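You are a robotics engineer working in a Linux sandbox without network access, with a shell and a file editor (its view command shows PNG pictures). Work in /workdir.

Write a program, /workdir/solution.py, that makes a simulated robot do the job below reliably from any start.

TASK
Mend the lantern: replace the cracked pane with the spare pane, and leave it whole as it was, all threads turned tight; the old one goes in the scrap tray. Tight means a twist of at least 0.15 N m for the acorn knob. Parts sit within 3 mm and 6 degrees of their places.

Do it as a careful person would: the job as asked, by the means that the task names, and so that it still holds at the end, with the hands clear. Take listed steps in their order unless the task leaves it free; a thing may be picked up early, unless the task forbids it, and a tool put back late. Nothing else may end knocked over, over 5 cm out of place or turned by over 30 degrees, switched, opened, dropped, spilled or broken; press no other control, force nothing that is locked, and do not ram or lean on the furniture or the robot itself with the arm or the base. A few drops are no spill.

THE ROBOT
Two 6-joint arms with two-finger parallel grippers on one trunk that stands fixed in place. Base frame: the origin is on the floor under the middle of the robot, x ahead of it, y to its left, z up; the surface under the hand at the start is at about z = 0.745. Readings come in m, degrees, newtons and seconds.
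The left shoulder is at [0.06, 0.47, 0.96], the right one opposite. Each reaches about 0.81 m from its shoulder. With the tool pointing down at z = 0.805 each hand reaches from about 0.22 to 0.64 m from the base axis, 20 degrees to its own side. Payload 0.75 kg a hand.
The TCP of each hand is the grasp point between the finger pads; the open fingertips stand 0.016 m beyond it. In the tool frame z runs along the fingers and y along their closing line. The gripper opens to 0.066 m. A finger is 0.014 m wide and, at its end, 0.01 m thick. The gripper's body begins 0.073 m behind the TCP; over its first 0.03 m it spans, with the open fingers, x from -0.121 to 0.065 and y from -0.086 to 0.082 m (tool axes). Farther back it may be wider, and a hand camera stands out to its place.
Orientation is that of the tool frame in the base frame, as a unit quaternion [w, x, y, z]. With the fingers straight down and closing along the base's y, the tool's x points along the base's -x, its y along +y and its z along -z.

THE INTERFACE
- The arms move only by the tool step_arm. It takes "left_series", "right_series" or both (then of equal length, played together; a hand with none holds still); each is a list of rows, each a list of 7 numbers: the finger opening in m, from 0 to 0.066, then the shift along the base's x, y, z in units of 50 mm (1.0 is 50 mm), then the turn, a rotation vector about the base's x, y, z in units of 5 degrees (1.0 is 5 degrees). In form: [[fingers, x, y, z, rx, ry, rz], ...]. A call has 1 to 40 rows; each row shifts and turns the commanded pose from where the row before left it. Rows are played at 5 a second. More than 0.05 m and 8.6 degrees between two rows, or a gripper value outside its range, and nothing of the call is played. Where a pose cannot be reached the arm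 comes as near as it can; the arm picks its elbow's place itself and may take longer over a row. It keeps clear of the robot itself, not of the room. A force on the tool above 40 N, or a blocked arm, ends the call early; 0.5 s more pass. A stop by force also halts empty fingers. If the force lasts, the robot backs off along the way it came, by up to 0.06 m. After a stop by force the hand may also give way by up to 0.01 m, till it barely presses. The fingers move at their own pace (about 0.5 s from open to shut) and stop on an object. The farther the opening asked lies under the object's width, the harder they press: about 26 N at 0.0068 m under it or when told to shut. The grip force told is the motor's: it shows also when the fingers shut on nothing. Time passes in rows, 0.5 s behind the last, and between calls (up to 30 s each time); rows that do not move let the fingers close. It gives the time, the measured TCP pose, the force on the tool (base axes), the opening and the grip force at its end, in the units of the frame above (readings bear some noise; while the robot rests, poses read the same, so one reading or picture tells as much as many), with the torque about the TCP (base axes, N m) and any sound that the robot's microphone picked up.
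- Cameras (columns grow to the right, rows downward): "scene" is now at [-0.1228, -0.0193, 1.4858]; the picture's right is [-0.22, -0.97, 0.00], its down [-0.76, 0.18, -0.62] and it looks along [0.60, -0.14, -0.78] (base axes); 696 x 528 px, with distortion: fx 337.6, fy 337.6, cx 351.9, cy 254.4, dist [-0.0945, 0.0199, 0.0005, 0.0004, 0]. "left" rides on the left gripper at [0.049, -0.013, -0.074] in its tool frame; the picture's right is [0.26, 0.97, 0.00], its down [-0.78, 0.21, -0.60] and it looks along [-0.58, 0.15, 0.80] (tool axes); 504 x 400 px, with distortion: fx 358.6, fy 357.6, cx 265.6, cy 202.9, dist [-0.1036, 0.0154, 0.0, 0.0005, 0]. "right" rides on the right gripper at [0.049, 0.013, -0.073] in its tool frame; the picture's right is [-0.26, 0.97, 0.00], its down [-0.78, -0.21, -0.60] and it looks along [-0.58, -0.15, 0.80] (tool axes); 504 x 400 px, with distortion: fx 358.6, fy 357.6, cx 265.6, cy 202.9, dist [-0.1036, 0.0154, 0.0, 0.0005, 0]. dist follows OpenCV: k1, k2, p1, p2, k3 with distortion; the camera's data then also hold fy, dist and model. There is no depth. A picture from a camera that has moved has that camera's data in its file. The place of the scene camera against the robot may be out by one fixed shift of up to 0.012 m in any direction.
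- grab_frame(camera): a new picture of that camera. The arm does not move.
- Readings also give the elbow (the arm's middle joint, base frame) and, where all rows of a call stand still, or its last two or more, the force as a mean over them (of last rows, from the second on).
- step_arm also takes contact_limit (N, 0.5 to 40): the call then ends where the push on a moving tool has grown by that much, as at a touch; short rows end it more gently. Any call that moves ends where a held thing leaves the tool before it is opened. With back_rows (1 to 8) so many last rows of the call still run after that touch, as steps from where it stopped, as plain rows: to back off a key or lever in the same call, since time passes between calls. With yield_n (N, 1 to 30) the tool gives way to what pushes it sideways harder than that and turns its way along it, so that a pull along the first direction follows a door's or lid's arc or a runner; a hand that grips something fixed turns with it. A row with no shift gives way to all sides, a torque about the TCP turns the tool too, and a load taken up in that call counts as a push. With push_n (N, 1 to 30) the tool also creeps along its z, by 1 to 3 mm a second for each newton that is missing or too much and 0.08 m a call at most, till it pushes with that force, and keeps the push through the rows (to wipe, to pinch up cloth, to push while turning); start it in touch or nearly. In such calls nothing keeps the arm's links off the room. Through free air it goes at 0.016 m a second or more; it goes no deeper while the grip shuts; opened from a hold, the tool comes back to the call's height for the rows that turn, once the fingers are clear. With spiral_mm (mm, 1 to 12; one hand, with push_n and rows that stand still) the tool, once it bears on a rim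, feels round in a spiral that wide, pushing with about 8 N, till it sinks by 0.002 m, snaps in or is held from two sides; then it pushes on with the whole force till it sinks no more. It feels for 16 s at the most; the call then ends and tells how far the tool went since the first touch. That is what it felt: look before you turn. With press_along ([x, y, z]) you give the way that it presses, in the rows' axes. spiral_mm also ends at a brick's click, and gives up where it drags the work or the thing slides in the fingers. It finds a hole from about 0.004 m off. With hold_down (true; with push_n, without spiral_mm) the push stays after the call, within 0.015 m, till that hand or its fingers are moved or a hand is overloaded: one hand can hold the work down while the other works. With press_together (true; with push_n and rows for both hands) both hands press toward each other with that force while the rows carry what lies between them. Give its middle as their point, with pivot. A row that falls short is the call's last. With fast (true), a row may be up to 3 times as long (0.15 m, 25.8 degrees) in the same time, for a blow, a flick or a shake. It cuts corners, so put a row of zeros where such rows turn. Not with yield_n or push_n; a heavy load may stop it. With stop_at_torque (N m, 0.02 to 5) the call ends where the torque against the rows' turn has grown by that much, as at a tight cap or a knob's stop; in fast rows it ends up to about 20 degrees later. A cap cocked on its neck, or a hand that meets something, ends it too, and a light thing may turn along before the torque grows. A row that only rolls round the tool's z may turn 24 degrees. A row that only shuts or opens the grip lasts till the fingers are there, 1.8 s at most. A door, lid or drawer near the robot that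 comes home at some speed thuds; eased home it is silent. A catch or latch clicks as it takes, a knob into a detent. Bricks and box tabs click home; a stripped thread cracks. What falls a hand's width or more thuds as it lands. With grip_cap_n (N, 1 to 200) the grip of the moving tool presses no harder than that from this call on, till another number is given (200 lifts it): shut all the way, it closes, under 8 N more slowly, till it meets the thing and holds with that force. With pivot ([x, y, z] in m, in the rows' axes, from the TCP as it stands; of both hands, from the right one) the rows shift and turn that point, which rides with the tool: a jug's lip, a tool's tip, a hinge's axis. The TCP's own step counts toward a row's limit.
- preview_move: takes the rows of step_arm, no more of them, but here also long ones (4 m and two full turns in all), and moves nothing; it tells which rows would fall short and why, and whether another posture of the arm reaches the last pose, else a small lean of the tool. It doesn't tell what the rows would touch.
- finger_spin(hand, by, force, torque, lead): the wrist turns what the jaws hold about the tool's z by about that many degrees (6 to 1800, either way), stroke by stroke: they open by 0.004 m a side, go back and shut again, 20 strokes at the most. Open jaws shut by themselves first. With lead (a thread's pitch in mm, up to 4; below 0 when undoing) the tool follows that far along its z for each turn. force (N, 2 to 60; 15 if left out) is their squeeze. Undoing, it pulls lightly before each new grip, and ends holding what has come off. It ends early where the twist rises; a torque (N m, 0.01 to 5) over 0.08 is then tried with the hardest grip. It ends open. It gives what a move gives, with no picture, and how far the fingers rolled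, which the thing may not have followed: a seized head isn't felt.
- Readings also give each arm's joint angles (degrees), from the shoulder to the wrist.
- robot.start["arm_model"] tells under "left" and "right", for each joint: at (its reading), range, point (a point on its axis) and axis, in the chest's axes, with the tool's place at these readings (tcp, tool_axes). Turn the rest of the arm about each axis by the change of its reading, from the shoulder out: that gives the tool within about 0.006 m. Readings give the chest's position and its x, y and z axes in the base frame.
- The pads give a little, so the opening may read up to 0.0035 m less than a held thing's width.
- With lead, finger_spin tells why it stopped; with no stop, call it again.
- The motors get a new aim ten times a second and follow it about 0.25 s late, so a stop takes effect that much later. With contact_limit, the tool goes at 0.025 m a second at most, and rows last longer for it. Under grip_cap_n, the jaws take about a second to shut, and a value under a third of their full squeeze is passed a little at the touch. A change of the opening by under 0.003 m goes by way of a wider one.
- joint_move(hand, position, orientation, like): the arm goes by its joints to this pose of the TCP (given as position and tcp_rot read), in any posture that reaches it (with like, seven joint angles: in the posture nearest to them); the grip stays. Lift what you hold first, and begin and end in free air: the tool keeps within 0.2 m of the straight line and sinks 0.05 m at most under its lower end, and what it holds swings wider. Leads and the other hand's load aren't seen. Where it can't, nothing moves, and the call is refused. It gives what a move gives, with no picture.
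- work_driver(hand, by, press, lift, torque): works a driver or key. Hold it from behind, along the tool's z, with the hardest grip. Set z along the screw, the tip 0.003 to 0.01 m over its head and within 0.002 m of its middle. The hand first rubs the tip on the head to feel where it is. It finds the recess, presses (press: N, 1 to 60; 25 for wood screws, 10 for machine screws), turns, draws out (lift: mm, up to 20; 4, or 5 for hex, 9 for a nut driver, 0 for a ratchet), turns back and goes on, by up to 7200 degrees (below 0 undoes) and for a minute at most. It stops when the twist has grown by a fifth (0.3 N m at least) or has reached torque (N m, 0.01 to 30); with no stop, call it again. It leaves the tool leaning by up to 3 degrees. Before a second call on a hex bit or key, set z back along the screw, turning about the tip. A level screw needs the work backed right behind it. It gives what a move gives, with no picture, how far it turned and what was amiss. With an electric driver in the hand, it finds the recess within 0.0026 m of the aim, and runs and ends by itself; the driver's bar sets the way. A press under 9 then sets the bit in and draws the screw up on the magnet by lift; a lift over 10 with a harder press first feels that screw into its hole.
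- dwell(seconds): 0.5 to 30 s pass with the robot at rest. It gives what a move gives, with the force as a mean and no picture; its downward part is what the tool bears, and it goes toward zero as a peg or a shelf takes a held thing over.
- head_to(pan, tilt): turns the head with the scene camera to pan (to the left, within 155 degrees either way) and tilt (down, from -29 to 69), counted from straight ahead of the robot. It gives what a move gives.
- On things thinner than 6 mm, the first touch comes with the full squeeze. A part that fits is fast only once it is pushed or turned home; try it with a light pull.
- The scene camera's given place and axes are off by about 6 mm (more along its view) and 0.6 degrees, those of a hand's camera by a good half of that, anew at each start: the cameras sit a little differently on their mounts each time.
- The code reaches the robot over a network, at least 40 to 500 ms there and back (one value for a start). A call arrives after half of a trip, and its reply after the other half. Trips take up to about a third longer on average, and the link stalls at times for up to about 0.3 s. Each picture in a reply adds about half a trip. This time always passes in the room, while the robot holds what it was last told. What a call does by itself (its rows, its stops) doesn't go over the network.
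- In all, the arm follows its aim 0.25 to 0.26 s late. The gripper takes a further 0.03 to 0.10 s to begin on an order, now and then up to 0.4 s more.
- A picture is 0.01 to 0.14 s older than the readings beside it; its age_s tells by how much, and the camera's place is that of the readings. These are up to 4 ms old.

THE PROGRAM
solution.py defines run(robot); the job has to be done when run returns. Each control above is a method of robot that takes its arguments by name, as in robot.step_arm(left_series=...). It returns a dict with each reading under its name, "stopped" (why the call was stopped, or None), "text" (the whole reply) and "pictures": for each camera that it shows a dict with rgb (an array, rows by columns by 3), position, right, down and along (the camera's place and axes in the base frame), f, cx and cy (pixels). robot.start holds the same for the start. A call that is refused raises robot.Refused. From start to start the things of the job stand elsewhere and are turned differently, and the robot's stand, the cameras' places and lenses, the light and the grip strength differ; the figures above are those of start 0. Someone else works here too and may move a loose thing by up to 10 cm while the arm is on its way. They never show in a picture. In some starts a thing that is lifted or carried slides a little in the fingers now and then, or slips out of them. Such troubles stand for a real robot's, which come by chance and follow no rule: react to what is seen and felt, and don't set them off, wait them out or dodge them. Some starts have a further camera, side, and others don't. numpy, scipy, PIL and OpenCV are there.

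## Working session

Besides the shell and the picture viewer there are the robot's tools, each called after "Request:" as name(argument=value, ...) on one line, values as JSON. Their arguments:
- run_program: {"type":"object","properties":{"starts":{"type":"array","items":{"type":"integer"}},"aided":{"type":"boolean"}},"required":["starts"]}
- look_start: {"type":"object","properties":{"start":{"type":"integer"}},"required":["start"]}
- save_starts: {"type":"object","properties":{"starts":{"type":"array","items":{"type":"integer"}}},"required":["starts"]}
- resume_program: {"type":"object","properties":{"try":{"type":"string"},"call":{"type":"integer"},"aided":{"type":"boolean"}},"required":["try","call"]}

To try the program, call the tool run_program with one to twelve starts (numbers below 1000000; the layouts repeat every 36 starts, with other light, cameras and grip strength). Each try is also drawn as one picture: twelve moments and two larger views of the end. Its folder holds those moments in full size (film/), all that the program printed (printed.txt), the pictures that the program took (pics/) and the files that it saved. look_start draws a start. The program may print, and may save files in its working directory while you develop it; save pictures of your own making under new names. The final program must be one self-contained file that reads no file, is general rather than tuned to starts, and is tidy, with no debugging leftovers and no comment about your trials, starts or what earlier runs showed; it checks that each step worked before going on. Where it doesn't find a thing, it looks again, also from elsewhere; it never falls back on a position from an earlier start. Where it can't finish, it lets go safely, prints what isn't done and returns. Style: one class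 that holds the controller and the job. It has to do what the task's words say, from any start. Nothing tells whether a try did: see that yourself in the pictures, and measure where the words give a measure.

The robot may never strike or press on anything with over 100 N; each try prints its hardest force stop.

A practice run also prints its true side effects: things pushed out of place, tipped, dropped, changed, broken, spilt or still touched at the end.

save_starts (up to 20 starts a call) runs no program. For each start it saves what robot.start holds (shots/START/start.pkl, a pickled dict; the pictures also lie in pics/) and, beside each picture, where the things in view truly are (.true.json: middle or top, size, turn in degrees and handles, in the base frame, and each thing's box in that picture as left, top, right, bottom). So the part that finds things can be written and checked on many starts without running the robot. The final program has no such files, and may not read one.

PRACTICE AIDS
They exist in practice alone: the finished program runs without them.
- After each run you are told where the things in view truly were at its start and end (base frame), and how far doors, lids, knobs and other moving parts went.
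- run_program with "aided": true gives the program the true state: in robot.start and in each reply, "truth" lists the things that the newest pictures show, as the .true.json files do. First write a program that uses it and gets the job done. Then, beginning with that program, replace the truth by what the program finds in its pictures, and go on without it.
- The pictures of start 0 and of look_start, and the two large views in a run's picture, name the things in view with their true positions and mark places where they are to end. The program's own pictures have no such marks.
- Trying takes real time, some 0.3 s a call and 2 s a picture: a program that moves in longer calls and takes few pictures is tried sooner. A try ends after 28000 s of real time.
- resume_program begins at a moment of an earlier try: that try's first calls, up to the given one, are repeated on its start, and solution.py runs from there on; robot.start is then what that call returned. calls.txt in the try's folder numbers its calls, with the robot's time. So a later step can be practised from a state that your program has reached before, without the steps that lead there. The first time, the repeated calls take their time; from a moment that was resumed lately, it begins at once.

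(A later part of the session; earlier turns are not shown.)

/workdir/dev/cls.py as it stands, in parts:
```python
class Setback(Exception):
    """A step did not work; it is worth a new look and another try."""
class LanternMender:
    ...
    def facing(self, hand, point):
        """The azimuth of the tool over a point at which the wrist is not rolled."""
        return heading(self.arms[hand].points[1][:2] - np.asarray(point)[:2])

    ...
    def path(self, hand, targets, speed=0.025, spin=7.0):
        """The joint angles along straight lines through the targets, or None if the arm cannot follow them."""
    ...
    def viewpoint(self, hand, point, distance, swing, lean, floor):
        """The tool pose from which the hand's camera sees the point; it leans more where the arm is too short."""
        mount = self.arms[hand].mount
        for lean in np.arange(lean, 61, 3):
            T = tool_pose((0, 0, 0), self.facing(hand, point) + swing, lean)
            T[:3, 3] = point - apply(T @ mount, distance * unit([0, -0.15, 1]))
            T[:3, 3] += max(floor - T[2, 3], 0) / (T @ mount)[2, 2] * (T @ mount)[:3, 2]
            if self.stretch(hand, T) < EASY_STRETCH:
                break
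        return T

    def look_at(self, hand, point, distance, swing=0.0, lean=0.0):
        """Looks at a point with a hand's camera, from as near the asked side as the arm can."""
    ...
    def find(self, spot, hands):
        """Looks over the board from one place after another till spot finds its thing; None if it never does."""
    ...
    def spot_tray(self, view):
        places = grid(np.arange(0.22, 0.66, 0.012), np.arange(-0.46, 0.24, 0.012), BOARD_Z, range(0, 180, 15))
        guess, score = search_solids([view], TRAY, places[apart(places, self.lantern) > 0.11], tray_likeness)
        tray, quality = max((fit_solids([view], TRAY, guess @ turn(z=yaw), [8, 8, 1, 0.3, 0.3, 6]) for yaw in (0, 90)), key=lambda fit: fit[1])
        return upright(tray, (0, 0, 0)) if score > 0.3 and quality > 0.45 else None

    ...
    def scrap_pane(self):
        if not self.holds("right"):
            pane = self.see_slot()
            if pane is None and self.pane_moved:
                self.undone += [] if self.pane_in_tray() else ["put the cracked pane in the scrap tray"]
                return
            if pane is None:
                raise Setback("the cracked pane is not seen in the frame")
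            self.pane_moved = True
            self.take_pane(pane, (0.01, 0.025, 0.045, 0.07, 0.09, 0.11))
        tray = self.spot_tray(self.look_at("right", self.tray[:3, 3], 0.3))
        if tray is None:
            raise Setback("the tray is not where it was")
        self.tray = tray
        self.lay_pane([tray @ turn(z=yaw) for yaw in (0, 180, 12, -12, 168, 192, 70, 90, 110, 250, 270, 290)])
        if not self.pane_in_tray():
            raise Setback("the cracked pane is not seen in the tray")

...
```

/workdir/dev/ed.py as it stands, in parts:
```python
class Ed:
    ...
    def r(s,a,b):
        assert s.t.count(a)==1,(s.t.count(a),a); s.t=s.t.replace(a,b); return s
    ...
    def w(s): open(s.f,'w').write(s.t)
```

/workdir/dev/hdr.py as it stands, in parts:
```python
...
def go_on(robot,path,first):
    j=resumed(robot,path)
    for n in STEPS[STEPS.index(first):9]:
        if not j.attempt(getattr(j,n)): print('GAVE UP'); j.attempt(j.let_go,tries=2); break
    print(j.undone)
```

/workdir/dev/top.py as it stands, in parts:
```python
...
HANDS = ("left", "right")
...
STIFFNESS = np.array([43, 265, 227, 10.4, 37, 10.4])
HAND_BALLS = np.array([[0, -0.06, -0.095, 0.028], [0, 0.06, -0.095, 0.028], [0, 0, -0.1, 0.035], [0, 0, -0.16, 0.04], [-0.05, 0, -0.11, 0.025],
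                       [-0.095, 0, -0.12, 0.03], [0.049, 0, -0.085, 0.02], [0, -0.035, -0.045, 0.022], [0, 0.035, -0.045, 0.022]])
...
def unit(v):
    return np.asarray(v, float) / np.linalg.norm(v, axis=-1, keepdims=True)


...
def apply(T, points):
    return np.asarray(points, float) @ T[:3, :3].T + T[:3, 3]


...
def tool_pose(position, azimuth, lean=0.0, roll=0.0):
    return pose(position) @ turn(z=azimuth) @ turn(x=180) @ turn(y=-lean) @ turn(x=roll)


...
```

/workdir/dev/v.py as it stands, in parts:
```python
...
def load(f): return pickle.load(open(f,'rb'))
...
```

```bash
cd /workdir/dev; for f in mk ed.py hdr.py proxy.py sm tr tt load.py sheet.py; do echo "--- $f"; cat $f; done; ls ../runs | tail -8; ls ../runs/038_start5 | head -40
```

```text
--- mk
#!/bin/bash
cat /workdir/dev/top.py /workdir/dev/cls.py > /workdir/dev/sol.py; cd /workdir/dev; python3 -c "import sol"; python3 -m pyflakes sol.py 2>/dev/null
--- ed.py
class Ed:
    def __init__(s,f): s.f='/workdir/dev/'+f; s.t=open(s.f).read()
    def r(s,a,b):
        assert s.t.count(a)==1,(s.t.count(a),a); s.t=s.t.replace(a,b); return s
    def fn(s,name,new,indent=4):
        import re
        p=' '*indent; m=re.search(rf'^{p}def {name}\(.*?(?=^{p}def |^{p}# |^\S|\Z)' if indent else rf'^def {name}\(.*?(?=^\S|\Z)',s.t,re.S|re.M); assert m,name
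        old=m.group(0); tail=old[len(old.rstrip('\n')):]
        s.t=s.t[:m.start()]+(new.strip('\n')+tail if new.strip() else '')+s.t[m.end():]; return s
    def w(s): open(s.f,'w').write(s.t)
--- hdr.py
import sys,time,traceback; sys.path.insert(0,'/workdir/dev')
import sol
from sol import *
from proxy import *
def f2(x): return ' '.join(f'{v:.2f}' for v in x)
def resumed(robot,path):
    j=restore(LanternMender,robot,path); j.read(j.robot.dwell(seconds=0.5)); return j
def st(j,n): j.robot.tell('frame','knob','roof','cracked','spare','scrap'); save(j,n)
STEPS='survey bring_lantern remove_knob remove_roof scrap_pane fit_pane fit_roof fit_knob return_lantern take_stock let_go withdraw'.split()
def staged(n):
    f=getattr(LanternMender,n)
    def g(s):
        t=time.process_time(); n0=s.robot.n
        if n not in('withdraw','take_stock'): save(s,f'{n}_{n0}')
        try: f(s)
        except Exception as e:
            print(f'!! {n} #{s.robot.n} {e!r}'[:260],'@',' < '.join(x.name for x in traceback.extract_tb(e.__traceback__)[:0:-1])); s.robot.tell('frame','knob','roof','cracked','spare','scrap'); raise
        if n!='withdraw': print(f'== {n} #{n0}-{s.robot.n} cpu {time.process_time()-t:.0f}s L',brief(s.lantern)); s.robot.tell('frame','knob','roof','cracked','spare','scrap')
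    g.__name__=n; setattr(LanternMender,n,g)
for n in STEPS: staged(n)
watch(LanternMender,'pane_in_tray enter_slot inspect knob_holds see_slot stroke work_place parking_spots calibrate')
def full(robot):
    r=Proxy(robot); j=LanternMender(r); r.job=j; j.mend()
def go_on(robot,path,first):
    j=resumed(robot,path)
    for n in STEPS[STEPS.index(first):9]:
        if not j.attempt(getattr(j,n)): print('GAVE UP'); j.attempt(j.let_go,tries=2); break
    print(j.undone)
--- proxy.py
import pickle,sys,cv2,numpy as np,os
np.set_printoptions(precision=4,suppress=True,linewidth=200)
class Proxy:
    def __init__(s,robot,n=0):
        s.robot=robot; s.start=robot.start; s.Refused=robot.Refused; s.n=n; s.truth=robot.start.get('truth'); s.job=None
        s.f=open('trace.txt','w',buffering=1); s.calls=open('calls.pkl','wb')
        sys.stdout=s.f
    def __getattr__(s,name):
        def call(**k):
            r=getattr(s.robot,name)(**k); s.n+=1; s.t=r.get('t',0)
            if r.get('truth'): s.truth=r['truth']
            pickle.dump((s.n,name,k,{a:b for a,b in r.items() if a!='pictures'}),s.calls); s.calls.flush()
            if name=='grab_frame':
                c=k['camera'];P=dict(r['pictures'][c]);P['truth']=r.get('truth');P['cam']=c
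                if s.job is not None: P['arms']=pickle.loads(pickle.dumps(s.job.arms))
                pickle.dump(P,open(f'c{s.n:03d}_{c}.pkl','wb')); cv2.imwrite(f'c{s.n:03d}_{c}.png',np.ascontiguousarray(P['rgb'][...,::-1]))
                print(f'#{s.n} pic {c}')
            elif 'left_position' in r:
                hs=[h for h in('left','right') if h+'_series' in k or k.get('hand')==h] or ['left']
                ex=[l[:170] for l in r['text'].split('\n') if not l.startswith(('left_','right_','chest','t:','head','truth','stops so far')) and 'joints allow' not in l and l]
                opt=' '.join(str(len(b)) if a.endswith('series') else f'{a}={b}' for a,b in k.items() if a not in('position','orientation','like'))
                mm=lambda p:' '.join(f'{x*1e3:.1f}' for x in p)
                for h in hs:
                    print(f"#{s.n} {r['t']} {h[0].upper()} {name if name!='step_arm' else ''}{opt} p={mm(r[h+'_position'])} F={' '.join(f'{x:.0f}' for x in r[h+'_ft_force'])} Tz={r[h+'_ft_torque'][2]} w={r[h+'_grip_width']*1e3:.1f} gf={r[h+'_grip_force']:.0f} {' | '.join(ex)}")
            return r
        return call
    def tell(s,*names):
        print('   TRUE',' | '.join(f"{t['name']} {[round(c*1e3) for c in t['centre']]} y{t.get('yaw')} t{t.get('tilt')}" for t in s.truth or [] if 'centre' in t and any(n in t['name'] for n in names)))
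def save(job,name):
    d={k:v for k,v in job.__dict__.items() if k!='robot'}; pickle.dump((job.robot.n,d),open(f'state_{name}.pkl','wb')); print('STATE',name,job.robot.n)
def restore(cls,robot,path):
    n,d=pickle.load(open(path,'rb')); job=cls.__new__(cls); job.__dict__.update(d); job.robot=Proxy(robot,n); job.robot.job=job; return job
def brief(x):
    import sol
    if isinstance(x,np.ndarray) and x.shape==(4,4): return f"[{x[0,3]*1e3:.1f} {x[1,3]*1e3:.1f} {x[2,3]*1e3:.1f} y{sol.heading(x[:,0]):.1f} t{min(sol.tilt(x),180-sol.tilt(x)):.1f}]"
    if isinstance(x,np.ndarray): return str(x.round(1 if abs(x).max()>1 else 4)) if x.size<40 else f'arr{x.shape}'
    if isinstance(x,(tuple,list)): return '('+' '.join(brief(y) for y in x[:6])+')'
    if isinstance(x,(float,np.floating)): return f'{x:.4g}'
    if isinstance(x,(str,int,bool,type(None),np.bool_)): return str(x)
    return '.'
def watch(owner,names,after=None):
    for n in names.split():
        def wrap(f,n=n):
            def g(*a,**k):
                try: r=f(*a,**k)
                except Exception as e: print(f'  ! {n}: {e!r}'[:300]); raise
                print(f'  > {n} = {brief(r)}')
                if after: after(n,*a)
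                return r
            return g
        setattr(owner,n,wrap(getattr(owner,n)))
--- sm
#!/bin/bash
# usage: sm RUNPREFIX... : steps and setbacks
for p in "$@"; do for d in /workdir/runs/$p*/; do echo "--- $d"; grep '^==\|^!!\|^Not done\|^The lantern\|enter_slot\|inspect\|left the tool\|thud\|crack \|heard' $d/trace.txt | grep -v TRUE | cut -c1-230; done; done
--- tr
#!/bin/bash
# usage: tr [run] : trace without single-step lines
d=${1:-$(ls -d /workdir/runs/*/ | tail -1)}
grep -v '^#[0-9]* pic\|^#[0-9]* [0-9.]* [LR] [0-9]* p=.*gf=[0-9]* $' $d/trace.txt | cut -c1-${2:-190}
--- tt
#!/usr/bin/env python3
# usage: tt run first last names... : true poses per picture call
import sys,pickle,glob
d=glob.glob(f'/workdir/runs/{sys.argv[1]}*')[0]; a,b=int(sys.argv[2]),int(sys.argv[3]); f=open(d+'/calls.pkl','rb'); last=None
while True:
    try: n,name,k,r=pickle.load(f)
    except EOFError: break
    if a<=n<=b and r.get('truth'):
        s=' | '.join(f"{t['name'].split()[-1]} {[round(c*1e3) for c in t['centre']]} y{t.get('yaw')} t{t.get('tilt')}" for t in r['truth'] if 'centre' in t and any(x in t['name'] for x in sys.argv[4:]))
        if s!=last: print(n,name[:4],s)
        last=s
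--- load.py
import pickle,glob,numpy as np
from types import SimpleNamespace
import sol
np.set_printoptions(precision=4,suppress=True,linewidth=200)
def load(f):
    P=pickle.load(open(f,'rb')); c=P['cam']
    v=SimpleNamespace(rgb=np.asarray(P['rgb']),focal=np.array([P['f'],P.get('fy',P['f'])]),centre=np.array([P['cx'],P['cy']]),dist=np.array(P.get('dist',np.zeros(5)),float),truth=P['truth'],cam=c,arms=P.get('arms'))
    if c in sol.HANDS:
        a=P['arms'][c]; v.tool=sol.shift(*a.base)@sol.forward(a,a.q+a.offsets)[0]; v.pose=v.tool@a.mount; v.q=a.q; v.width=a.width
    else: v.pose=sol.pose(P['position'],sol.square(np.transpose([P[k] for k in('right','down','along')])))
    return v
def shot(s,c):
    import json,os
    st=pickle.load(open(f'/workdir/shots/{s}/start.pkl','rb'))
    if c not in st['pictures']: return None
    P=st['pictures'][c]
    return SimpleNamespace(rgb=np.asarray(P['rgb']),focal=np.array([P['f'],P.get('fy',P['f'])]),centre=np.array([P['cx'],P['cy']]),dist=np.array(P.get('dist',np.zeros(5)),float),pose=sol.pose(P['position'],sol.square(np.transpose([P[k] for k in('right','down','along')]))),cam=c)
import cv2
def ortho(v,T,x0,x1,y0,y1,s,gamma=0.6,grid=5):
    X,Y=np.meshgrid(np.arange(x0,x1,1/s),np.arange(y1,y0,-1/s)); P=np.c_[X.ravel(),Y.ravel(),0*X.ravel()]/1000
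    px=sol.project(v,sol.apply(sol.inv(v.pose)@T,P)).reshape(*X.shape,2).astype(np.float32)
    im=cv2.remap(np.ascontiguousarray(v.rgb[...,::-1]),px,None,cv2.INTER_CUBIC); im=(255*(im/255.)**gamma).astype(np.uint8)
    if grid:
        for x in np.arange(np.ceil(x0/grid)*grid,x1,grid):
            for y in np.arange(np.ceil(y0/grid)*grid,y1,grid): cv2.circle(im,(int(round((x-x0)*s)),int(round((y1-y)*s))),1,(0,255,255),-1)
    return im
def draw(v,items,s=2,crop=True,gamma=0.7):
    im=cv2.resize((255*(v.rgb[...,::-1]/255.)**gamma).astype(np.uint8),None,fx=s,fy=s,interpolation=cv2.INTER_CUBIC); allp=[]
    for k,(solids,T) in enumerate(items):
        f=sol.silhouette(v,solids,T,items[:k]+items[k+1:])
        if not len(f): continue
        px=(sol.project(v,sol.apply(sol.inv(v.pose)@T,f[:,:3]))+0.5)*s-0.5; allp.append(px)
        for p in px: cv2.circle(im,tuple(np.rint(p*8).astype(int)),6,[(0,255,255),(255,255,0),(0,0,255)][k%3],-1,cv2.LINE_AA,3)
    if crop and allp:
        p=np.vstack(allp); c=(p.min(0)+p.max(0))/2; h=max(p.max(0)-p.min(0))/2+15
        im=cv2.getRectSubPix(im,(int(2*h),int(2*h)),tuple(map(float,c)))
    return im
def show(e): return np.r_[e[:3]*1e3,np.degrees(e[3:])].round(2)
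--- sheet.py
import sys,cv2,numpy as np
def sheet(files,out,cols=4,w=500,labels=None):
    ims=[]
    for i,f in enumerate(files):
        im=cv2.imread(f) if isinstance(f,str) else f
        if im is None: continue
        im=cv2.resize(im,(w,int(im.shape[0]*w/im.shape[1])),interpolation=cv2.INTER_AREA if im.shape[1]>w else cv2.INTER_CUBIC)
        if labels: cv2.putText(im,str(labels[i]),(4,16),0,0.55,(0,255,255),2)
        ims.append(im)
    h=max(i.shape[0] for i in ims)
    ims=[np.pad(i,((0,h-i.shape[0]),(0,0),(0,0))) for i in ims]
    while len(ims)%cols: ims.append(np.zeros_like(ims[0]))
    cv2.imwrite(out,np.vstack([np.hstack(ims[i:i+cols]) for i in range(0,len(ims),cols)]))
if __name__=='__main__':
    import os
    fs=sys.argv[4:]
    sheet(fs,sys.argv[1],int(sys.argv[2]),int(sys.argv[3]),['/'.join(f.split('/')[-3::2])[-30:] for f in fs])
032_start25
033_start25
034_start25
035_start25
036_start25
037_start3
037_start4
038_start5
c005_scene.pkl
c005_scene.png
c007_left.pkl
c007_left.png
c009_left.pkl
c009_left.png
c011_left.pkl
c011_left.png
c013_left.pkl
c013_left.png
c015_left.pkl
c015_left.png
c017_left.pkl
c017_left.png
c020_right.pkl
c020_right.png
c022_right.pkl
c022_right.png
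c024_right.pkl
c024_right.png
c026_right.pkl
c026_right.png
c028_right.pkl
c028_right.png
c030_right.pkl
c030_right.png
c033_left.pkl
c033_left.png
c035_left.pkl
c035_left.png
c038_right.pkl
c038_right.png
c040_right.pkl
c040_right.png
c043_left.pkl
c043_left.png
c045_left.pkl
c045_left.png
c053_left.pkl
c053_left.png
```

```bash
cd /workdir/dev; python3 sheet.py a.png 3 500 ../runs/038_start5/c264_right.png ../runs/038_start5/c308_right.png ../runs/038_start5/c344_right.png ../runs/038_start5/c380_right.png ../runs/038_start5/c038_right.png ../runs/038_start5/c040_right.png; ./sm 038; nproc
```

```text
--- /workdir/runs/038_start5/
== survey #0-41 cpu 10s L [402.8 64.9 754.0 y-142.4 t0.0]
== bring_lantern #41-75 cpu 6s L [399.1 55.8 754.0 y-119.4 t0.0]
== remove_knob #75-196 cpu 9s L [398.6 55.1 754.0 y-119.0 t0.0]
== remove_roof #196-232 cpu 3s L [398.7 54.9 754.0 y-119.1 t0.0]
!! scrap_pane #264 Setback('the tray is not where it was') @ scrap_pane
== take_stock #270-306 cpu 9s L [399.5 54.1 754.0 y-118.8 t0.0]
!! scrap_pane #308 Setback('the tray is not where it was') @ scrap_pane
== take_stock #314-342 cpu 7s L [399.4 54.5 754.0 y-118.8 t0.0]
!! scrap_pane #344 Setback('the tray is not where it was') @ scrap_pane
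== take_stock #350-378 cpu 7s L [399.2 55.1 754.0 y-118.8 t0.0]
!! scrap_pane #380 Setback('the tray is not where it was') @ scrap_pane
== let_go #380-407 cpu 1s L [399.2 55.1 754.0 y-118.8 t0.0]
Not done: put the cracked pane in the scrap tray; slide the spare pane in; put the roof back on; screw the knob on tight; put the lantern back where it stood
2
```

View /workdir/dev/a.png

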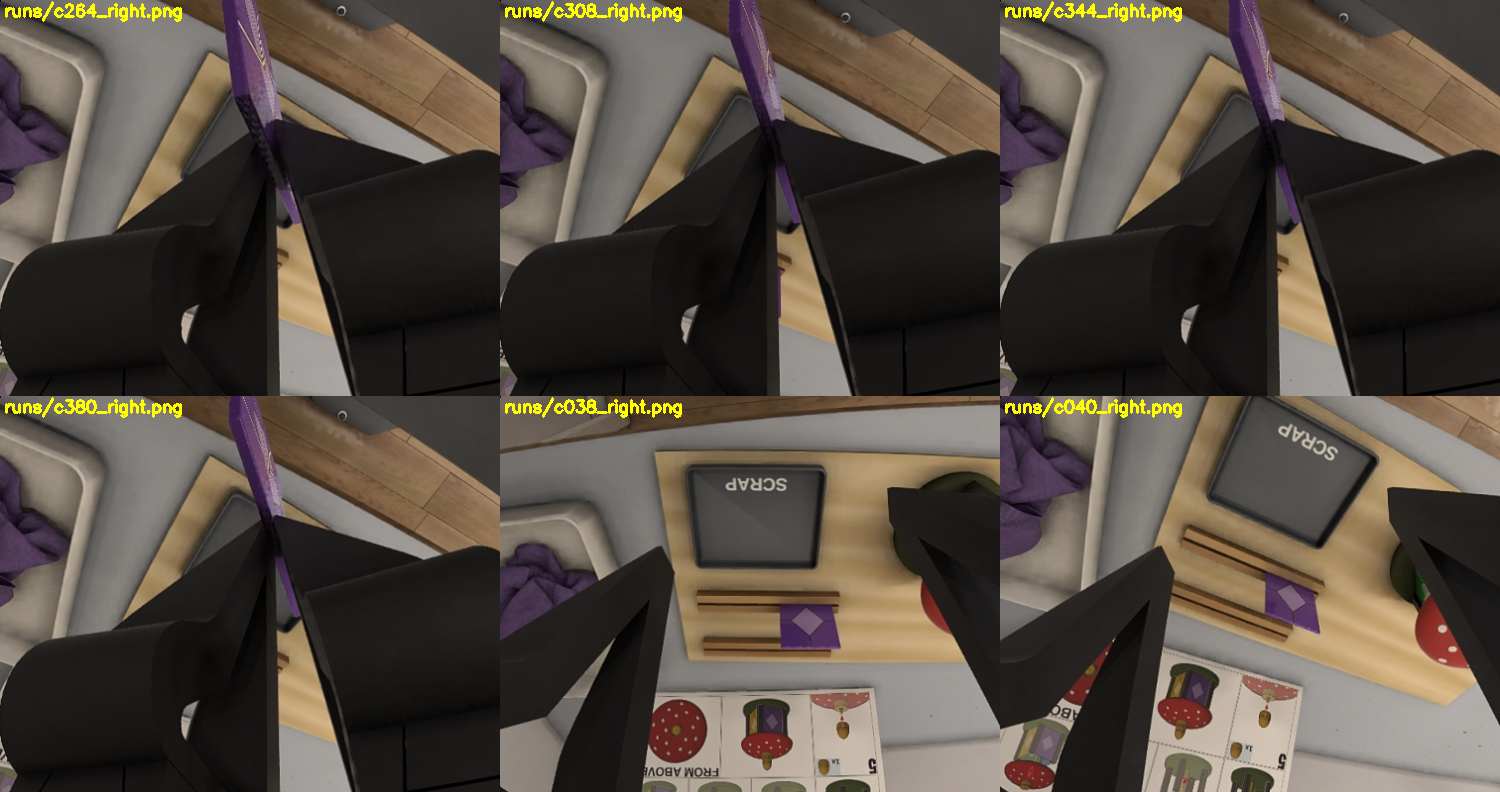

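```bash
cd /workdir/dev; cat > e.py <<'E'
from ed import Ed
e=Ed('cls.py')
e.r('''        mount = self.arms[hand].mount
        for lean in np.arange(lean, 61, 3):
            T = tool_pose((0, 0, 0), self.facing(hand, point) + swing, lean)
            T[:3, 3] = point - apply(T @ mount, distance * unit([0, -0.15, 1]))
            T[:3, 3] += max(floor - T[2, 3], 0) / (T @ mount)[2, 2] * (T @ mount)[:3, 2]
''','''        mount, sight = self.arms[hand].mount, PAST_PANE if self.arms[hand].load == "pane" else BETWEEN_FINGERS
        for lean in np.arange(lean, 61, 3):
            T = tool_pose((0, 0, 0), self.facing(hand, point) + swing, lean)
            ray = (T @ mount)[:3, :3] @ unit(sight)
            T[:3, 3] = point - apply(T @ mount, distance * unit(sight))
            T[:3, 3] += max(floor - T[2, 3], 0) / ray[2] * ray
''')
e.r('''        tray = self.spot_tray(self.look_at("right", self.tray[:3, 3], 0.3))
        if tray is None:
            raise Setback("the tray is not where it was")
''','''        tray = self.spot_tray(self.look_at("right", self.tray[:3, 3], 0.4))
        tray = self.find(self.spot_tray, HANDS[::-1]) if tray is None else tray
        if tray is None:
            raise Setback("the tray was not found")
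''')
e.w()
e=Ed('top.py')
e.r('''HAND_BALLS =''','''BETWEEN_FINGERS, PAST_PANE = (0, -0.15, 1), (-0.4, -0.33, 1)
HAND_BALLS =''').w()
E
python3 e.py && ./mk; cat > ../solution.py <<'E'
import sys; sys.path.insert(0,'/workdir/dev')
from hdr import *
def run(robot): go_on(robot,'/workdir/runs/038_start5/state_scrap_pane_232.pkl','scrap_pane')
E
```

```text
(no output)
```

Request:
resume_program(try="038_start5", call=232, aided=true)

```text
start 5: the program ran to its end; ended at 1084 s after 453 calls; force stops 1, the hardest at 40 N; side effects: none; picture: runs/039_start5/film.png
truly, at the start (base frame, m): lantern frame middle [0.4, 0.058, 0.838], turned -143.0 degrees; spare pane middle [0.494, -0.122, 0.8], turned -95.0 degrees; yellow pane middle [0.368, 0.034, 0.814], turned -53.0 degrees; blue pane middle [0.431, 0.081, 0.814], turned 127.0 degrees; toadstool roof middle [0.4, 0.058, 0.887], turned -143.0 degrees; acorn knob middle [0.4, 0.058, 0.928], turned -143.0 degrees; cracked pane middle [0.376, 0.089, 0.814], turned -143.0 degrees; scrap tray top [0.367, -0.175, 0.758], turned -95.0 degrees; scrap tray middle [0.367, -0.175, 0.763], turned -95.0 degrees; lantern project board middle [0.469, -0.004, 0.756], turned -95.0 degrees; folded green t-shirt middle [0.457, 0.455, 0.776], turned -89.0 degrees; folded green t-shirt middle [0.467, 0.459, 0.755], turned -91.0 degrees
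truly, at the end (base frame, m): lantern frame middle [0.399, 0.058, 0.838], turned -144.0 degrees; spare pane middle [0.376, 0.09, 0.814], turned -144.0 degrees; yellow pane middle [0.367, 0.035, 0.814], turned -54.0 degrees; blue pane middle [0.43, 0.081, 0.814], turned 126.0 degrees; toadstool roof middle [0.398, 0.058, 0.887], turned -143.0 degrees; acorn knob middle [0.399, 0.058, 0.928], turned 67.0 degrees; cracked pane middle [0.356, -0.198, 0.759], turned -103.0 degrees; scrap tray top [0.367, -0.177, 0.758], turned -95.0 degrees; scrap tray middle [0.367, -0.177, 0.763], turned -95.0 degrees; folded green t-shirt middle [0.457, 0.455, 0.776], turned -89.0 degrees; purple t-shirt middle [0.481, -0.488, 0.783]; folded green t-shirt middle [0.467, 0.459, 0.755], turned -91.0 degrees; laundry tray middle [0.477, -0.48, 0.772], turned -90.0 degrees; sign letter a middle [0.337, 0.647, 0.751], turned -70.0 degrees
```

```bash
cd /workdir/dev; ./sm 039; ./tr ../runs/039_start5 170 | grep -v TRUE | head -150; cat ../runs/039_start5/printed.txt | tail -5
```

```text
--- /workdir/runs/039_start5/
== scrap_pane #233-283 cpu 3s L [399.4 54.3 756.0 y-118.9 t0.5]
  > enter_slot = True
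== fit_pane #283-384 cpu 4s L [398.6 52.8 755.7 y-119.3 t0.5]
  > inspect = ([-0.9932 -0.5943 -0.2852 -0.1387 -0.1012  0.1779] -0.002662)
== fit_roof #384-457 cpu 5s L [398.3 53.5 754.0 y-118.3 t0.0]
  > inspect = ([-0.2206 -0.4153 -0.1331  0.0046  0.2678  0.2498] -3.067e-05)
== fit_knob #457-618 cpu 9s L [402.3 50.7 754.0 y-117.2 t0.0]
!! return_lantern #631 Setback('stopped in row 7 (left hand): the force on the tool passed its limit at 40 N (the readings are from after the stop); the commanded pose is now the measured one') @ play < move < carry_lantern < retu
== take_stock #651-664 cpu 2s L [397.4 69.1 754.0 y-135.7 t0.0]
== return_lantern #664-685 cpu 2s L [401.4 65.4 754.0 y-142.7 t0.0]
#233 404.4 L dwellseconds=0.5 p=297.9 322.5 1045.4 F=3 -2 1 Tz=0.01 w=66.1 gf=0 
STATE scrap_pane_233 233
  > see_slot = [365.5 73.6 816.8 y-119.0 t0.7]
#252 429.8 R 2 grip_cap_n=200 p=369.5 61.3 851.3 F=-4 -7 0 Tz=0.03 w=1.7 gf=33 
  > pane_in_tray = True
== scrap_pane #233-283 cpu 3s L [399.4 54.3 756.0 y-118.9 t0.5]
STATE fit_pane_283 283
#298 501.2 R 2 grip_cap_n=200 p=497.9 -126.3 836.2 F=-3 -2 -0 Tz=0.0 w=1.9 gf=33 
  > enter_slot = True
  > see_slot = [364.8 72.3 816.1 y-119.4 t0.6]
== fit_pane #283-384 cpu 4s L [398.6 52.8 755.7 y-119.3 t0.5]
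STATE fit_roof_384 384
#400 640.2 L 2 grip_cap_n=200 p=514.7 202.2 810.4 F=-5 1 0 Tz=0.06 w=28.2 gf=33 
  > inspect = ([-0.9932 -0.5943 -0.2852 -0.1387 -0.1012  0.1779] -0.002662)
== fit_roof #384-457 cpu 5s L [398.3 53.5 754.0 y-118.3 t0.0]
STATE fit_knob_457 457
#463 724.6 L 2 grip_cap_n=200 p=380.8 238.4 774.5 F=1 1 5 Tz=0.05 w=23.1 gf=34 
  > stroke = False
  > knob_holds = True
#505 789.8 L 2 grip_cap_n=20 p=395.1 44.3 938.8 F=0 0 -1 Tz=0.04 w=23.5 gf=18 
#507 796.4 L 21 stop_at_torque=0.2 p=396.3 44.4 937.0 F=0 -1 10 Tz=0.03 w=23.7 gf=19 
  > stroke = False
#520 815.7 L 2 grip_cap_n=20 p=395.0 44.7 937.0 F=-1 3 -1 Tz=-0.03 w=23.8 gf=17 
#522 822.6 L 21 stop_at_torque=0.2 p=396.2 44.5 933.9 F=4 -5 13 Tz=0.0 w=23.4 gf=20 
  > stroke = False
#535 841.8 L 2 grip_cap_n=20 p=395.7 44.0 936.7 F=2 -2 -0 Tz=0.0 w=23.6 gf=18 
#537 848.3 L 21 stop_at_torque=0.2 p=396.6 44.2 933.8 F=-1 1 9 Tz=0.04 w=23.6 gf=18 
  > stroke = False
#550 867.5 L 2 grip_cap_n=20 p=395.9 45.0 935.0 F=3 -2 -1 Tz=0.01 w=24.0 gf=19 
#552 874.0 L 21 stop_at_torque=0.2 p=396.2 44.2 931.0 F=-3 4 8 Tz=0.02 w=23.5 gf=18 
  > stroke = False
#558 885.2 L 2 grip_cap_n=20 p=395.9 43.6 936.0 F=3 -3 0 Tz=-0.02 w=23.8 gf=18 
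#560 891.8 L 22 stop_at_torque=0.2 p=397.3 44.0 933.4 F=1 -4 14 Tz=0.06 w=23.6 gf=18 
  > stroke = False
#568 905.6 L 2 grip_cap_n=20 p=396.6 42.8 936.2 F=5 -5 1 Tz=-0.02 w=23.7 gf=18 
#570 912.0 L 21 stop_at_torque=0.2 p=398.2 42.6 933.1 F=2 -4 14 Tz=0.04 w=23.6 gf=18 
  > stroke = False
#583 931.6 L 2 grip_cap_n=20 p=397.3 43.2 933.7 F=7 -10 1 Tz=-0.01 w=23.5 gf=18 
#585 935.7 L 21 stop_at_torque=0.2 p=398.3 44.0 930.7 F=2 -1 2 Tz=-0.16 w=23.9 gf=16 stopped in row 10 (left hand): the torque grew by the amount asked; the commanded pos
  > stroke = True
#597 949.5 L 2 grip_cap_n=200 p=399.1 43.4 936.2 F=1 -1 0 Tz=-0.01 w=24.6 gf=33 
  > inspect = ([-0.2206 -0.4153 -0.1331  0.0046  0.2678  0.2498] -3.067e-05)
== fit_knob #457-618 cpu 9s L [402.3 50.7 754.0 y-117.2 t0.0]
STATE return_lantern_618 618
#629 998.1 L 2 grip_cap_n=200 p=396.7 43.6 935.1 F=7 -8 2 Tz=-0.01 w=24.6 gf=33 
#631 1001.5 L 8 p=398.9 50.7 955.1 F=-7 9 -10 Tz=0.01 w=24.6 gf=33 stopped in row 7 (left hand): the force on the tool passed its limit at 40 N (the readings are from aft
!! return_lantern #631 Setback('stopped in row 7 (left hand): the force on the tool passed its limit at 40 N (the readings are from after the stop); the commanded pose is
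return lantern: stopped in row 7 (left hand): the force on the tool passed its limit at 40 N (the readings are from after the stop); the commanded pose is now the measure
#648 1024.5 R joint_movehand=right p=294.3 -343.7 1053.7 F=-2 -2 -3 Tz=-0.04 w=66.2 gf=0 
#651 1031.1 L joint_movehand=left p=297.3 321.7 1070.8 F=-3 1 -4 Tz=-0.02 w=65.8 gf=0 
== take_stock #651-664 cpu 2s L [397.4 69.1 754.0 y-135.7 t0.0]
STATE return_lantern_664 664
#673 1066.1 L 2 grip_cap_n=200 p=392.9 60.8 933.8 F=-2 0 0 Tz=0.0 w=23.8 gf=33 
== return_lantern #664-685 cpu 2s L [401.4 65.4 754.0 y-142.7 t0.0]
[]
```

View /workdir/runs/039_start5/film.png

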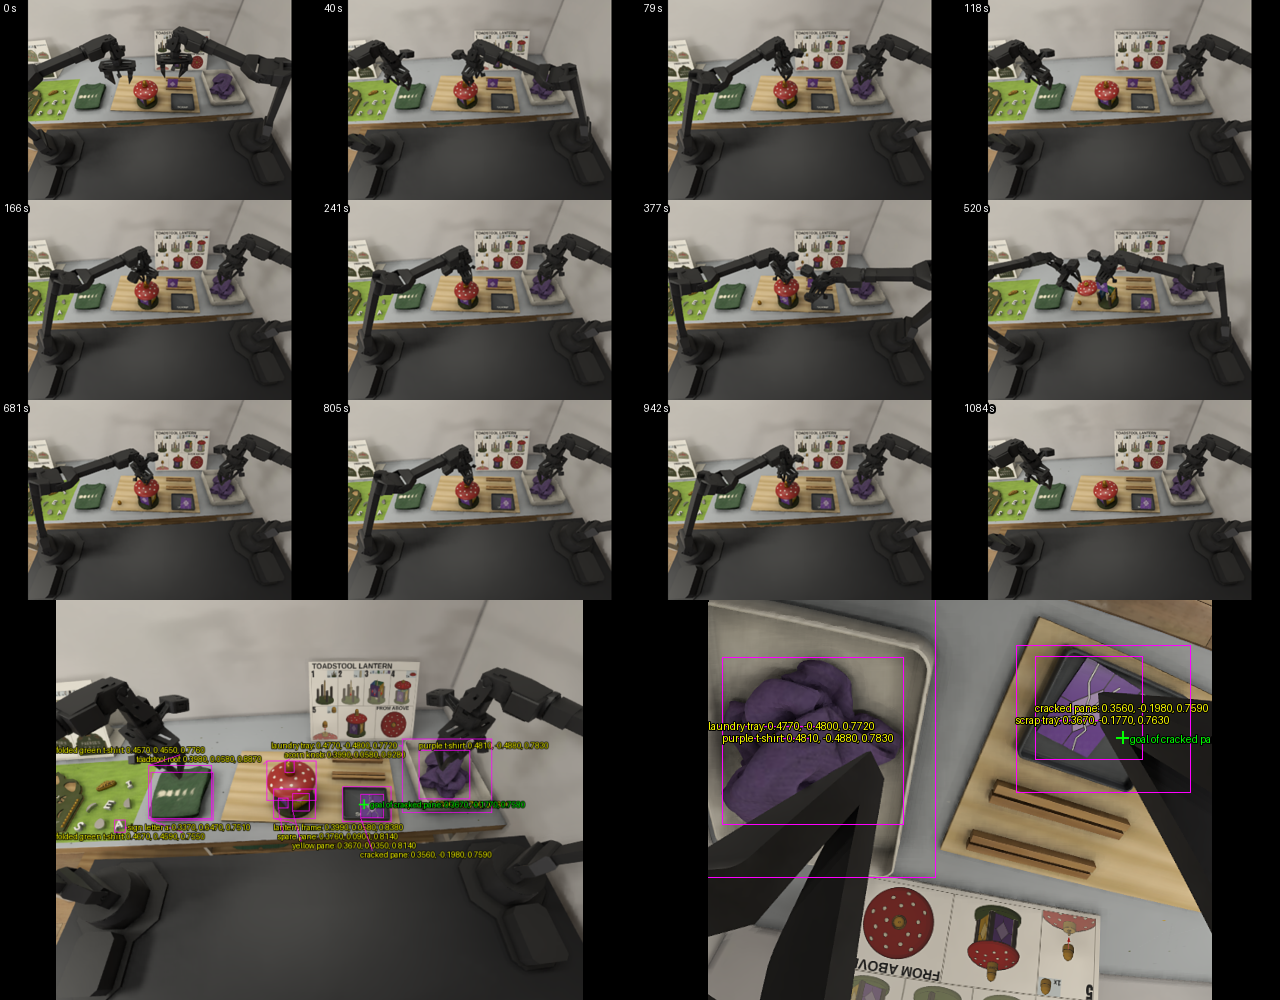

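```bash
cd /workdir/dev; sed -n '/^#595/,/^#650/p' ../runs/039_start5/trace.txt | cut -c1-200; python3 - <<'E'
import pickle,numpy as np
np.set_printoptions(precision=3,suppress=True,linewidth=200)
f=open('/workdir/runs/039_start5/calls.pkl','rb')
while True:
    try: n,name,k,r=pickle.load(f)
    except EOFError: break
    if n in(628,629,630,631,632,633,634,673,674,675,676,677) and 'left_position' in r:
        print(n,name,np.array(k.get('left_series',[]))[:,1:].tolist() and np.array(k['left_series'])[:,1:].round(2).tolist(),r['left_joint angles'],r['left_ft_force'],r['left_ft_torque'])
        if n==631: print(r['text'][:900])
E
```

```text
#595 947.0 L 2 p=398.5 43.1 935.6 F=-2 3 -3 Tz=0.02 w=44.6 gf=0 
#596 948.2 L 2 p=398.6 43.1 936.0 F=-3 2 -3 Tz=0.01 w=44.6 gf=0 
#597 949.5 L 2 grip_cap_n=200 p=399.1 43.4 936.2 F=1 -1 0 Tz=-0.01 w=24.6 gf=33 
#598 951.0 L 4 p=399.3 44.8 936.1 F=-1 0 3 Tz=-0.08 w=24.5 gf=33 
#599 952.1 L 2 p=399.3 44.7 936.0 F=-1 2 3 Tz=0.02 w=24.5 gf=33 
#600 953.2 L 2 p=399.0 44.5 935.8 F=-4 6 2 Tz=0.08 w=24.5 gf=33 
#601 954.3 L 2 p=398.9 44.6 935.8 F=2 -3 7 Tz=0.08 w=24.5 gf=33 
#602 955.4 L 2 p=398.8 44.9 935.7 F=-3 3 1 Tz=0.03 w=24.2 gf=33 
#603 956.5 L 2 p=398.7 44.9 935.6 F=3 -3 9 Tz=0.03 w=23.9 gf=34 
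#604 957.6 L 2 p=398.6 45.1 935.6 F=1 -3 6 Tz=0.0 w=23.8 gf=32 
#605 958.7 L 2 p=398.6 45.2 935.5 F=0 -1 6 Tz=0.0 w=23.4 gf=33 
#606 959.8 L 2 p=398.5 45.3 935.5 F=-4 4 3 Tz=-0.05 w=23.4 gf=33 
#607 960.8 L 2 p=398.5 45.2 935.5 F=2 -3 4 Tz=0.07 w=23.5 gf=34 
#608 961.9 L 2 p=398.4 45.1 935.4 F=0 -1 4 Tz=0.14 w=23.5 gf=33 
#609 963.0 L 2 p=398.2 45.1 935.4 F=-2 2 3 Tz=0.22 w=23.4 gf=33 
#610 964.1 L 2 p=398.3 45.0 935.4 F=3 -5 9 Tz=0.29 w=23.4 gf=33 
#611 965.2 L 2 p=398.4 44.9 935.3 F=4 -4 8 Tz=0.3 w=23.4 gf=32 
#612 966.7 L 4 p=398.5 44.9 943.0 F=-3 3 -8 Tz=-0.02 w=23.4 gf=33 
#613 968.2 L 3 p=399.2 44.1 944.9 F=-2 1 -2 Tz=0.0 w=45.4 gf=0 
#614 969.9 L 5 p=400.1 42.7 998.9 F=-8 10 -2 Tz=0.03 w=45.4 gf=0 
#615 975.1 L 16 p=293.7 325.7 1043.6 F=3 -3 1 Tz=0.01 w=66.2 gf=0 
#616 978.6 R 13 p=264.9 -114.1 981.1 F=-0 -1 3 Tz=0.01 w=66.2 gf=0 
#617 pic right
#618 982.3 R 13 p=295.8 -344.0 1038.3 F=-3 -2 -3 Tz=-0.02 w=66.2 gf=0 
  > inspect = ([-0.2206 -0.4153 -0.1331  0.0046  0.2678  0.2498] -3.067e-05)
== fit_knob #457-618 cpu 9s L [402.3 50.7 754.0 y-117.2 t0.0]
   TRUE lantern frame [398, 46, 838] y-118.0 t0 | spare pane [363, 65, 814] y-118.0 t0 | toadstool roof [397, 45, 887] y-117.0 t0 | acorn knob [398, 46, 928] y93.0 t0 | cracked pane [356, -198, 759] y
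STATE return_lantern_618 618
#619 987.3 L 16 p=394.8 41.6 988.3 F=-1 2 1 Tz=-0.04 w=49.8 gf=0 
#620 pic left
#621 989.3 L 3 p=396.0 42.3 953.4 F=4 -6 1 Tz=-0.02 w=49.8 gf=0 
#622 990.4 L 2 p=395.1 43.2 954.5 F=-2 3 -2 Tz=0.0 w=49.8 gf=0 
#623 991.5 L 2 p=395.4 43.0 959.5 F=-4 4 -2 Tz=-0.01 w=49.8 gf=0 
#624 pic left
#625 993.5 L 3 p=394.8 43.3 931.3 F=8 -10 0 Tz=0.01 w=49.8 gf=0 
#626 994.6 L 2 p=394.4 44.0 931.5 F=3 -2 -3 Tz=-0.01 w=49.8 gf=0 
#627 995.7 L 2 p=394.3 44.1 932.9 F=1 -0 -3 Tz=-0.01 w=49.8 gf=0 
#628 996.8 L 2 p=395.7 43.3 935.1 F=4 -6 -1 Tz=-0.01 w=49.8 gf=0 
#629 998.1 L 2 grip_cap_n=200 p=396.7 43.6 935.1 F=7 -8 2 Tz=-0.01 w=24.6 gf=33 
#630 999.5 L 3 p=397.8 43.0 970.3 F=-8 11 -10 Tz=0.03 w=24.6 gf=33 
#631 1001.5 L 8 p=398.9 50.7 955.1 F=-7 9 -10 Tz=0.01 w=24.6 gf=33 stopped in row 7 (left hand): the force on the tool passed its limit at 40 N (the readings are from after the stop); the commanded po
!! return_lantern #631 Setback('stopped in row 7 (left hand): the force on the tool passed its limit at 40 N (the readings are from after the stop); the commanded pose is now the measured one') @ play
   TRUE lantern frame [397, 55, 859] y-137.0 t2 | spare pane [370, 84, 836] y-137.0 t3 | toadstool roof [398, 54, 907] y-136.0 t2 | acorn knob [400, 53, 949] y74.0 t2 | cracked pane [356, -198, 759] y
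return lantern: stopped in row 7 (left hand): the force on the tool passed its limit at 40 N (the readings are from after the stop); the commanded pose is now the measured one
#632 1002.6 L 2 p=395.2 54.8 934.0 F=20 -24 -3 Tz=-0.04 w=24.6 gf=33 
#633 1003.7 L 2 p=394.3 55.7 934.8 F=12 -14 -12 Tz=-0.01 w=24.6 gf=34 
#634 1004.8 L 2 p=393.7 56.2 936.0 F=13 -16 -13 Tz=-0.02 w=24.6 gf=33 
#635 1005.9 L 2 p=394.4 55.4 941.2 F=12 -16 -11 Tz=0.04 w=24.6 gf=32 
#636 1007.4 L 4 p=394.4 55.2 942.6 F=-1 0 -7 Tz=0.01 w=24.6 gf=33 
#637 1008.9 L 4 p=394.2 55.4 942.3 F=-3 2 -8 Tz=0.02 w=24.6 gf=33 
#638 1010.4 L 4 p=394.1 55.4 941.7 F=2 -2 -4 Tz=-0.01 w=24.6 gf=33 
#639 1011.9 L 4 p=394.0 55.8 939.8 F=3 -3 -5 Tz=0.02 w=24.6 gf=33 
#640 1013.4 L 4 p=393.6 55.9 938.6 F=1 -2 -4 Tz=0.01 w=24.6 gf=33 
#641 1014.9 L 4 p=393.4 56.4 937.0 F=4 -3 -5 Tz=0.0 w=24.6 gf=33 
#642 1016.4 L 4 p=393.1 56.8 935.0 F=3 -3 -5 Tz=-0.02 w=24.6 gf=33 
#643 1017.9 L 4 p=393.2 57.3 934.3 F=5 -5 3 Tz=-0.03 w=24.6 gf=34 
#644 1019.4 L 4 p=393.6 57.1 935.3 F=-1 1 -8 Tz=0.0 w=24.6 gf=33 
#645 1020.9 L 3 p=393.9 56.3 940.4 F=2 -1 -2 Tz=-0.02 w=46.6 gf=0 
#646 1022.0 R 2 p=296.6 -344.3 1039.5 F=0 -1 -1 Tz=-0.01 w=66.2 gf=0 
#647 1023.5 R 4 p=295.8 -342.9 1039.3 F=-0 -1 2 Tz=-0.01 w=66.2 gf=0 
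#648 1024.5 R joint_movehand=right p=294.3 -343.7 1053.7 F=-2 -2 -3 Tz=-0.04 w=66.2 gf=0 
#649 1026.2 L 5 p=395.3 55.6 993.4 F=0 1 -3 Tz=0.0 w=46.6 gf=0 
#650 1030.1 L 15 p=298.3 320.3 1056.2 F=4 -3 1 Tz=0.02 w=65.8 gf=0 
628 step_arm [[0.02, -0.01, -0.0, -0.04, -0.03, 0.0], [0.0, 0.0, 0.0, 0.0, 0.0, 0.0]] [51.5, 40.4, 0.0, 52.6, 0.9, 86.0, 14.9] [4.5, -5.5, -0.6] [0.15, 0.05, -0.01]
629 step_arm [[0.0, 0.0, 0.0, 0.0, 0.0, 0.0], [0.0, 0.0, 0.0, 0.0, 0.0, 0.0]] [51.4, 40.2, 0.0, 52.8, 0.8, 85.7, 14.9] [7.0, -7.5, 1.7] [0.06, 0.22, -0.01]
630 step_arm [[0.01, -0.01, 0.35, 0.04, 0.03, -0.08], [0.01, -0.02, 0.24, 0.1, 0.07, -0.05], [0.0, 0.0, 0.0, 0.0, 0.0, 0.0]] [51.4, 41.0, 0.0, 44.6, 0.8, 93.3, 14.8] [-8.2, 10.6, -9.6] [-0.19, -0.08, 0.03]
631 step_arm [[0.01, 0.07, 0.43, -0.37, -0.34, -0.7], [-0.01, 0.06, 0.34, -0.24, -0.28, -0.72], [0.0, 0.04, -0.0, 0.04, -0.07, -0.72], [0.0, 0.04, -0.0, 0.04, -0.07, -0.72], [0.0, 0.04, -0.0, 0.04, -0.07, -0.72], [0.0, 0.04, -0.0, 0.04, -0.06, -0.72], [0.0, 0.04, -0.0, 0.04, -0.06, -0.72], [0.0, 0.0, 0.0, 0.0, 0.0, 0.0]] [50.6, 41.2, 0.0, 47.2, 1.2, 92.5, -4.4] [-7.3, 9.3, -9.9] [-0.21, -0.08, 0.01]
t: 1001.5
left_position: [0.3989, 0.0507, 0.9551]
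left_tcp_rot: [-0.011, 0.462, 0.887, -0.007]
left_ft_force: [-7.3, 9.3, -9.9]
left_ft_torque: [-0.21, -0.08, 0.01]
left_grip_width: 0.0246
left_grip_force: 33.1
left_joint angles: [50.6, 41.2, 0.0, 47.2, 1.2, 92.5, -4.4]
left_elbow: [0.216, 0.2803, 1.1468]
right_position: [0.2965, -0.3446, 1.0392]
right_tcp_rot: [-0.018, -0.236, 0.971, -0.026]
right_ft_force: [-1.2, -0.2, -1.5]
right_ft_torque: [0.06, -0.09, -0.02]
right_grip_width: 0.0662
right_grip_force: 0.1
right_joint angles: [29.7, -15.2, 0.0, 110.3, -2.3, 87.7, 2.5]
right_elbow: [0.0436, -0.48, 1.266]
left joints allow a turn about the tool's z of: [170.0, -180.0]
chest position: [0.0, -0.0001, 0.9601]
chest axes: [[1.0, 0.0, -0.0001], [0.0, 1.0, 0.0], [0.0001, 0.0, 1.0]]
head pan, tilt: [-3.4, 52.8]
stops so far: 1, the hardest at 40 N
stopped in row 7 (left hand): the force on th
632 step_arm [[-0.11, 0.08, 0.36, -0.83, -0.82, 0.04], [0.0, 0.0, 0.0, 0.0, 0.0, 0.0]] [50.7, 38.1, 0.0, 56.7, 1.0, 84.5, -4.2] [20.5, -24.1, -3.0] [0.06, 0.28, -0.04]
633 step_arm [[-0.0, 0.0, 0.07, 0.01, 0.01, -0.0], [0.0, 0.0, 0.0, 0.0, 0.0, 0.0]] [50.8, 38.0, 0.0, 56.9, 0.8, 84.6, -4.0] [11.9, -13.6, -12.3] [-0.18, -0.05, -0.01]
634 step_arm [[-0.0, 0.0, 0.06, 0.01, 0.01, -0.0], [0.0, 0.0, 0.0, 0.0, 0.0, 0.0]] [50.8, 37.9, 0.0, 56.7, 0.8, 85.0, -4.0] [12.9, -15.5, -12.9] [-0.21, -0.07, -0.02]
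673 step_arm [[0.0, 0.0, 0.0, 0.0, 0.0, 0.0], [0.0, 0.0, 0.0, 0.0, 0.0, 0.0]] [50.5, 36.3, 0.0, 60.1, 0.9, 82.5, 4.8] [-1.5, 0.5, 0.5] [-0.14, -0.09, 0.0]
674 step_arm [[-0.01, 0.02, 0.74, -0.32, -0.26, 0.01], [-0.02, 0.03, 0.49, -0.11, -0.09, 0.0], [0.0, 0.0, 0.0, 0.0, 0.0, 0.0]] [50.5, 36.1, 0.0, 56.2, 1.0, 87.9, 4.9] [9.5, -11.2, -12.1] [-0.13, -0.16, -0.03]
675 step_arm [[0.01, -0.03, 0.34, -0.2, -0.21, -0.02], [0.0, 0.0, 0.0, 0.0, 0.0, 0.0]] [50.4, 36.0, 0.0, 53.7, 0.8, 89.6, 4.9] [11.3, -13.5, -11.1] [-0.16, -0.01, 0.01]
676 step_arm [[0.06, -0.05, -0.13, 0.18, 0.03, -0.75], [0.07, -0.06, -0.17, 0.16, 0.04, -0.67], [0.0, 0.0, 0.0, 0.0, 0.0, 0.0]] [50.5, 35.7, 0.0, 50.4, 0.8, 91.0, -2.2] [-5.5, 6.7, -9.4] [-0.08, -0.1, 0.0]
```

```bash
cd /workdir/dev; cat t34.py; echo ----; cat t32.py
```

```text
import sys; sys.path.insert(0,'/workdir/dev')
from t32 import *
S=[x for x in series(sys.argv[1]) if x.h==sys.argv[2] and int(sys.argv[3])<=x.n<=int(sys.argv[4])]
for x in S[::int(sys.argv[5])]:
    tau=-(x.J.T@np.r_[x.F,x.M+np.cross(-0.2*x.T[:3,2],x.F)])
    print(x.n,'q',np.degrees(x.q).round(0),'lag',np.degrees(x.aim-x.q-SAG*x.J[2]).round(1),'tau',tau.round(1),'cart',((x.J@(x.aim-x.q))[:3]*1e3).round(0))
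----
import sys,glob; sys.path.insert(0,'/workdir/dev')
from load import *
from sol import *
def series(d):
    P=pickle.load(open(sorted(glob.glob(f'/workdir/runs/{d}/c0*left.pkl'))[0],'rb')); A=P['arms']
    f=open(f'/workdir/runs/{d}/calls.pkl','rb'); cmd={}; out=[]
    def told(r,h):
        w,x,y,z=r[h+'_tcp_rot']; return pose(r[h+'_position'],Rotation.from_quat([x,y,z,w]).as_matrix())
    while True:
        try: n,name,k,r=pickle.load(f)
        except EOFError: break
        if name=='joint_move':
            w,x,y,z=k['orientation']; cmd[k['hand']]=pose(k['position'],Rotation.from_quat([x,y,z,w]).as_matrix())
        if name!='step_arm': continue
        for h in HANDS:
            if h+'_series' in k and h in cmd:
                for row in k[h+'_series']: cmd[h]=nudge(cmd[h],np.array(row[1:])*np.r_[[0.05]*3,[np.radians(5)]*3])
                if r['stopped']: cmd[h]=told(r,h); continue
                if 'out of reach' in r['text']: del cmd[h]; continue
                q=inverse(A[h],told(r,h),np.radians(r[h+'_joint angles'])[JOINTS]); aim=inverse(A[h],cmd[h],q); T,J=forward(A[h],q)
                out.append(SimpleNamespace(n=n,h=h,q=q,aim=aim,T=T,J=J,F=np.array(r[h+'_ft_force']),M=np.array(r[h+'_ft_torque']),w=r[h+'_grip_width'],gf=r[h+'_grip_force']))
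    return out
if __name__=='__main__':
  for d in sys.argv[1:]:
    S=series(d); print(d,len(S))
    for h in HANDS:
        s=[x for x in S if x.h==h]; lag=np.array([x.aim-x.q for x in s])
        for lever in (0,0.1,0.2):
            tau=np.array([-(x.J.T@np.r_[x.F,x.M+np.cross(-lever*x.T[:3,2],x.F)]) for x in s]); o=[]
            for j in range(6):
                X=np.c_[lag[:,j],np.ones(len(s)),[x.J[2,j] for x in s]]; c,res,_,_=np.linalg.lstsq(X,tau[:,j],rcond=None); o.append(f'{c[0]:.0f}({np.corrcoef(X@c,tau[:,j])[0,1]:.2f})')
            print(h,lever,' '.join(o))
```

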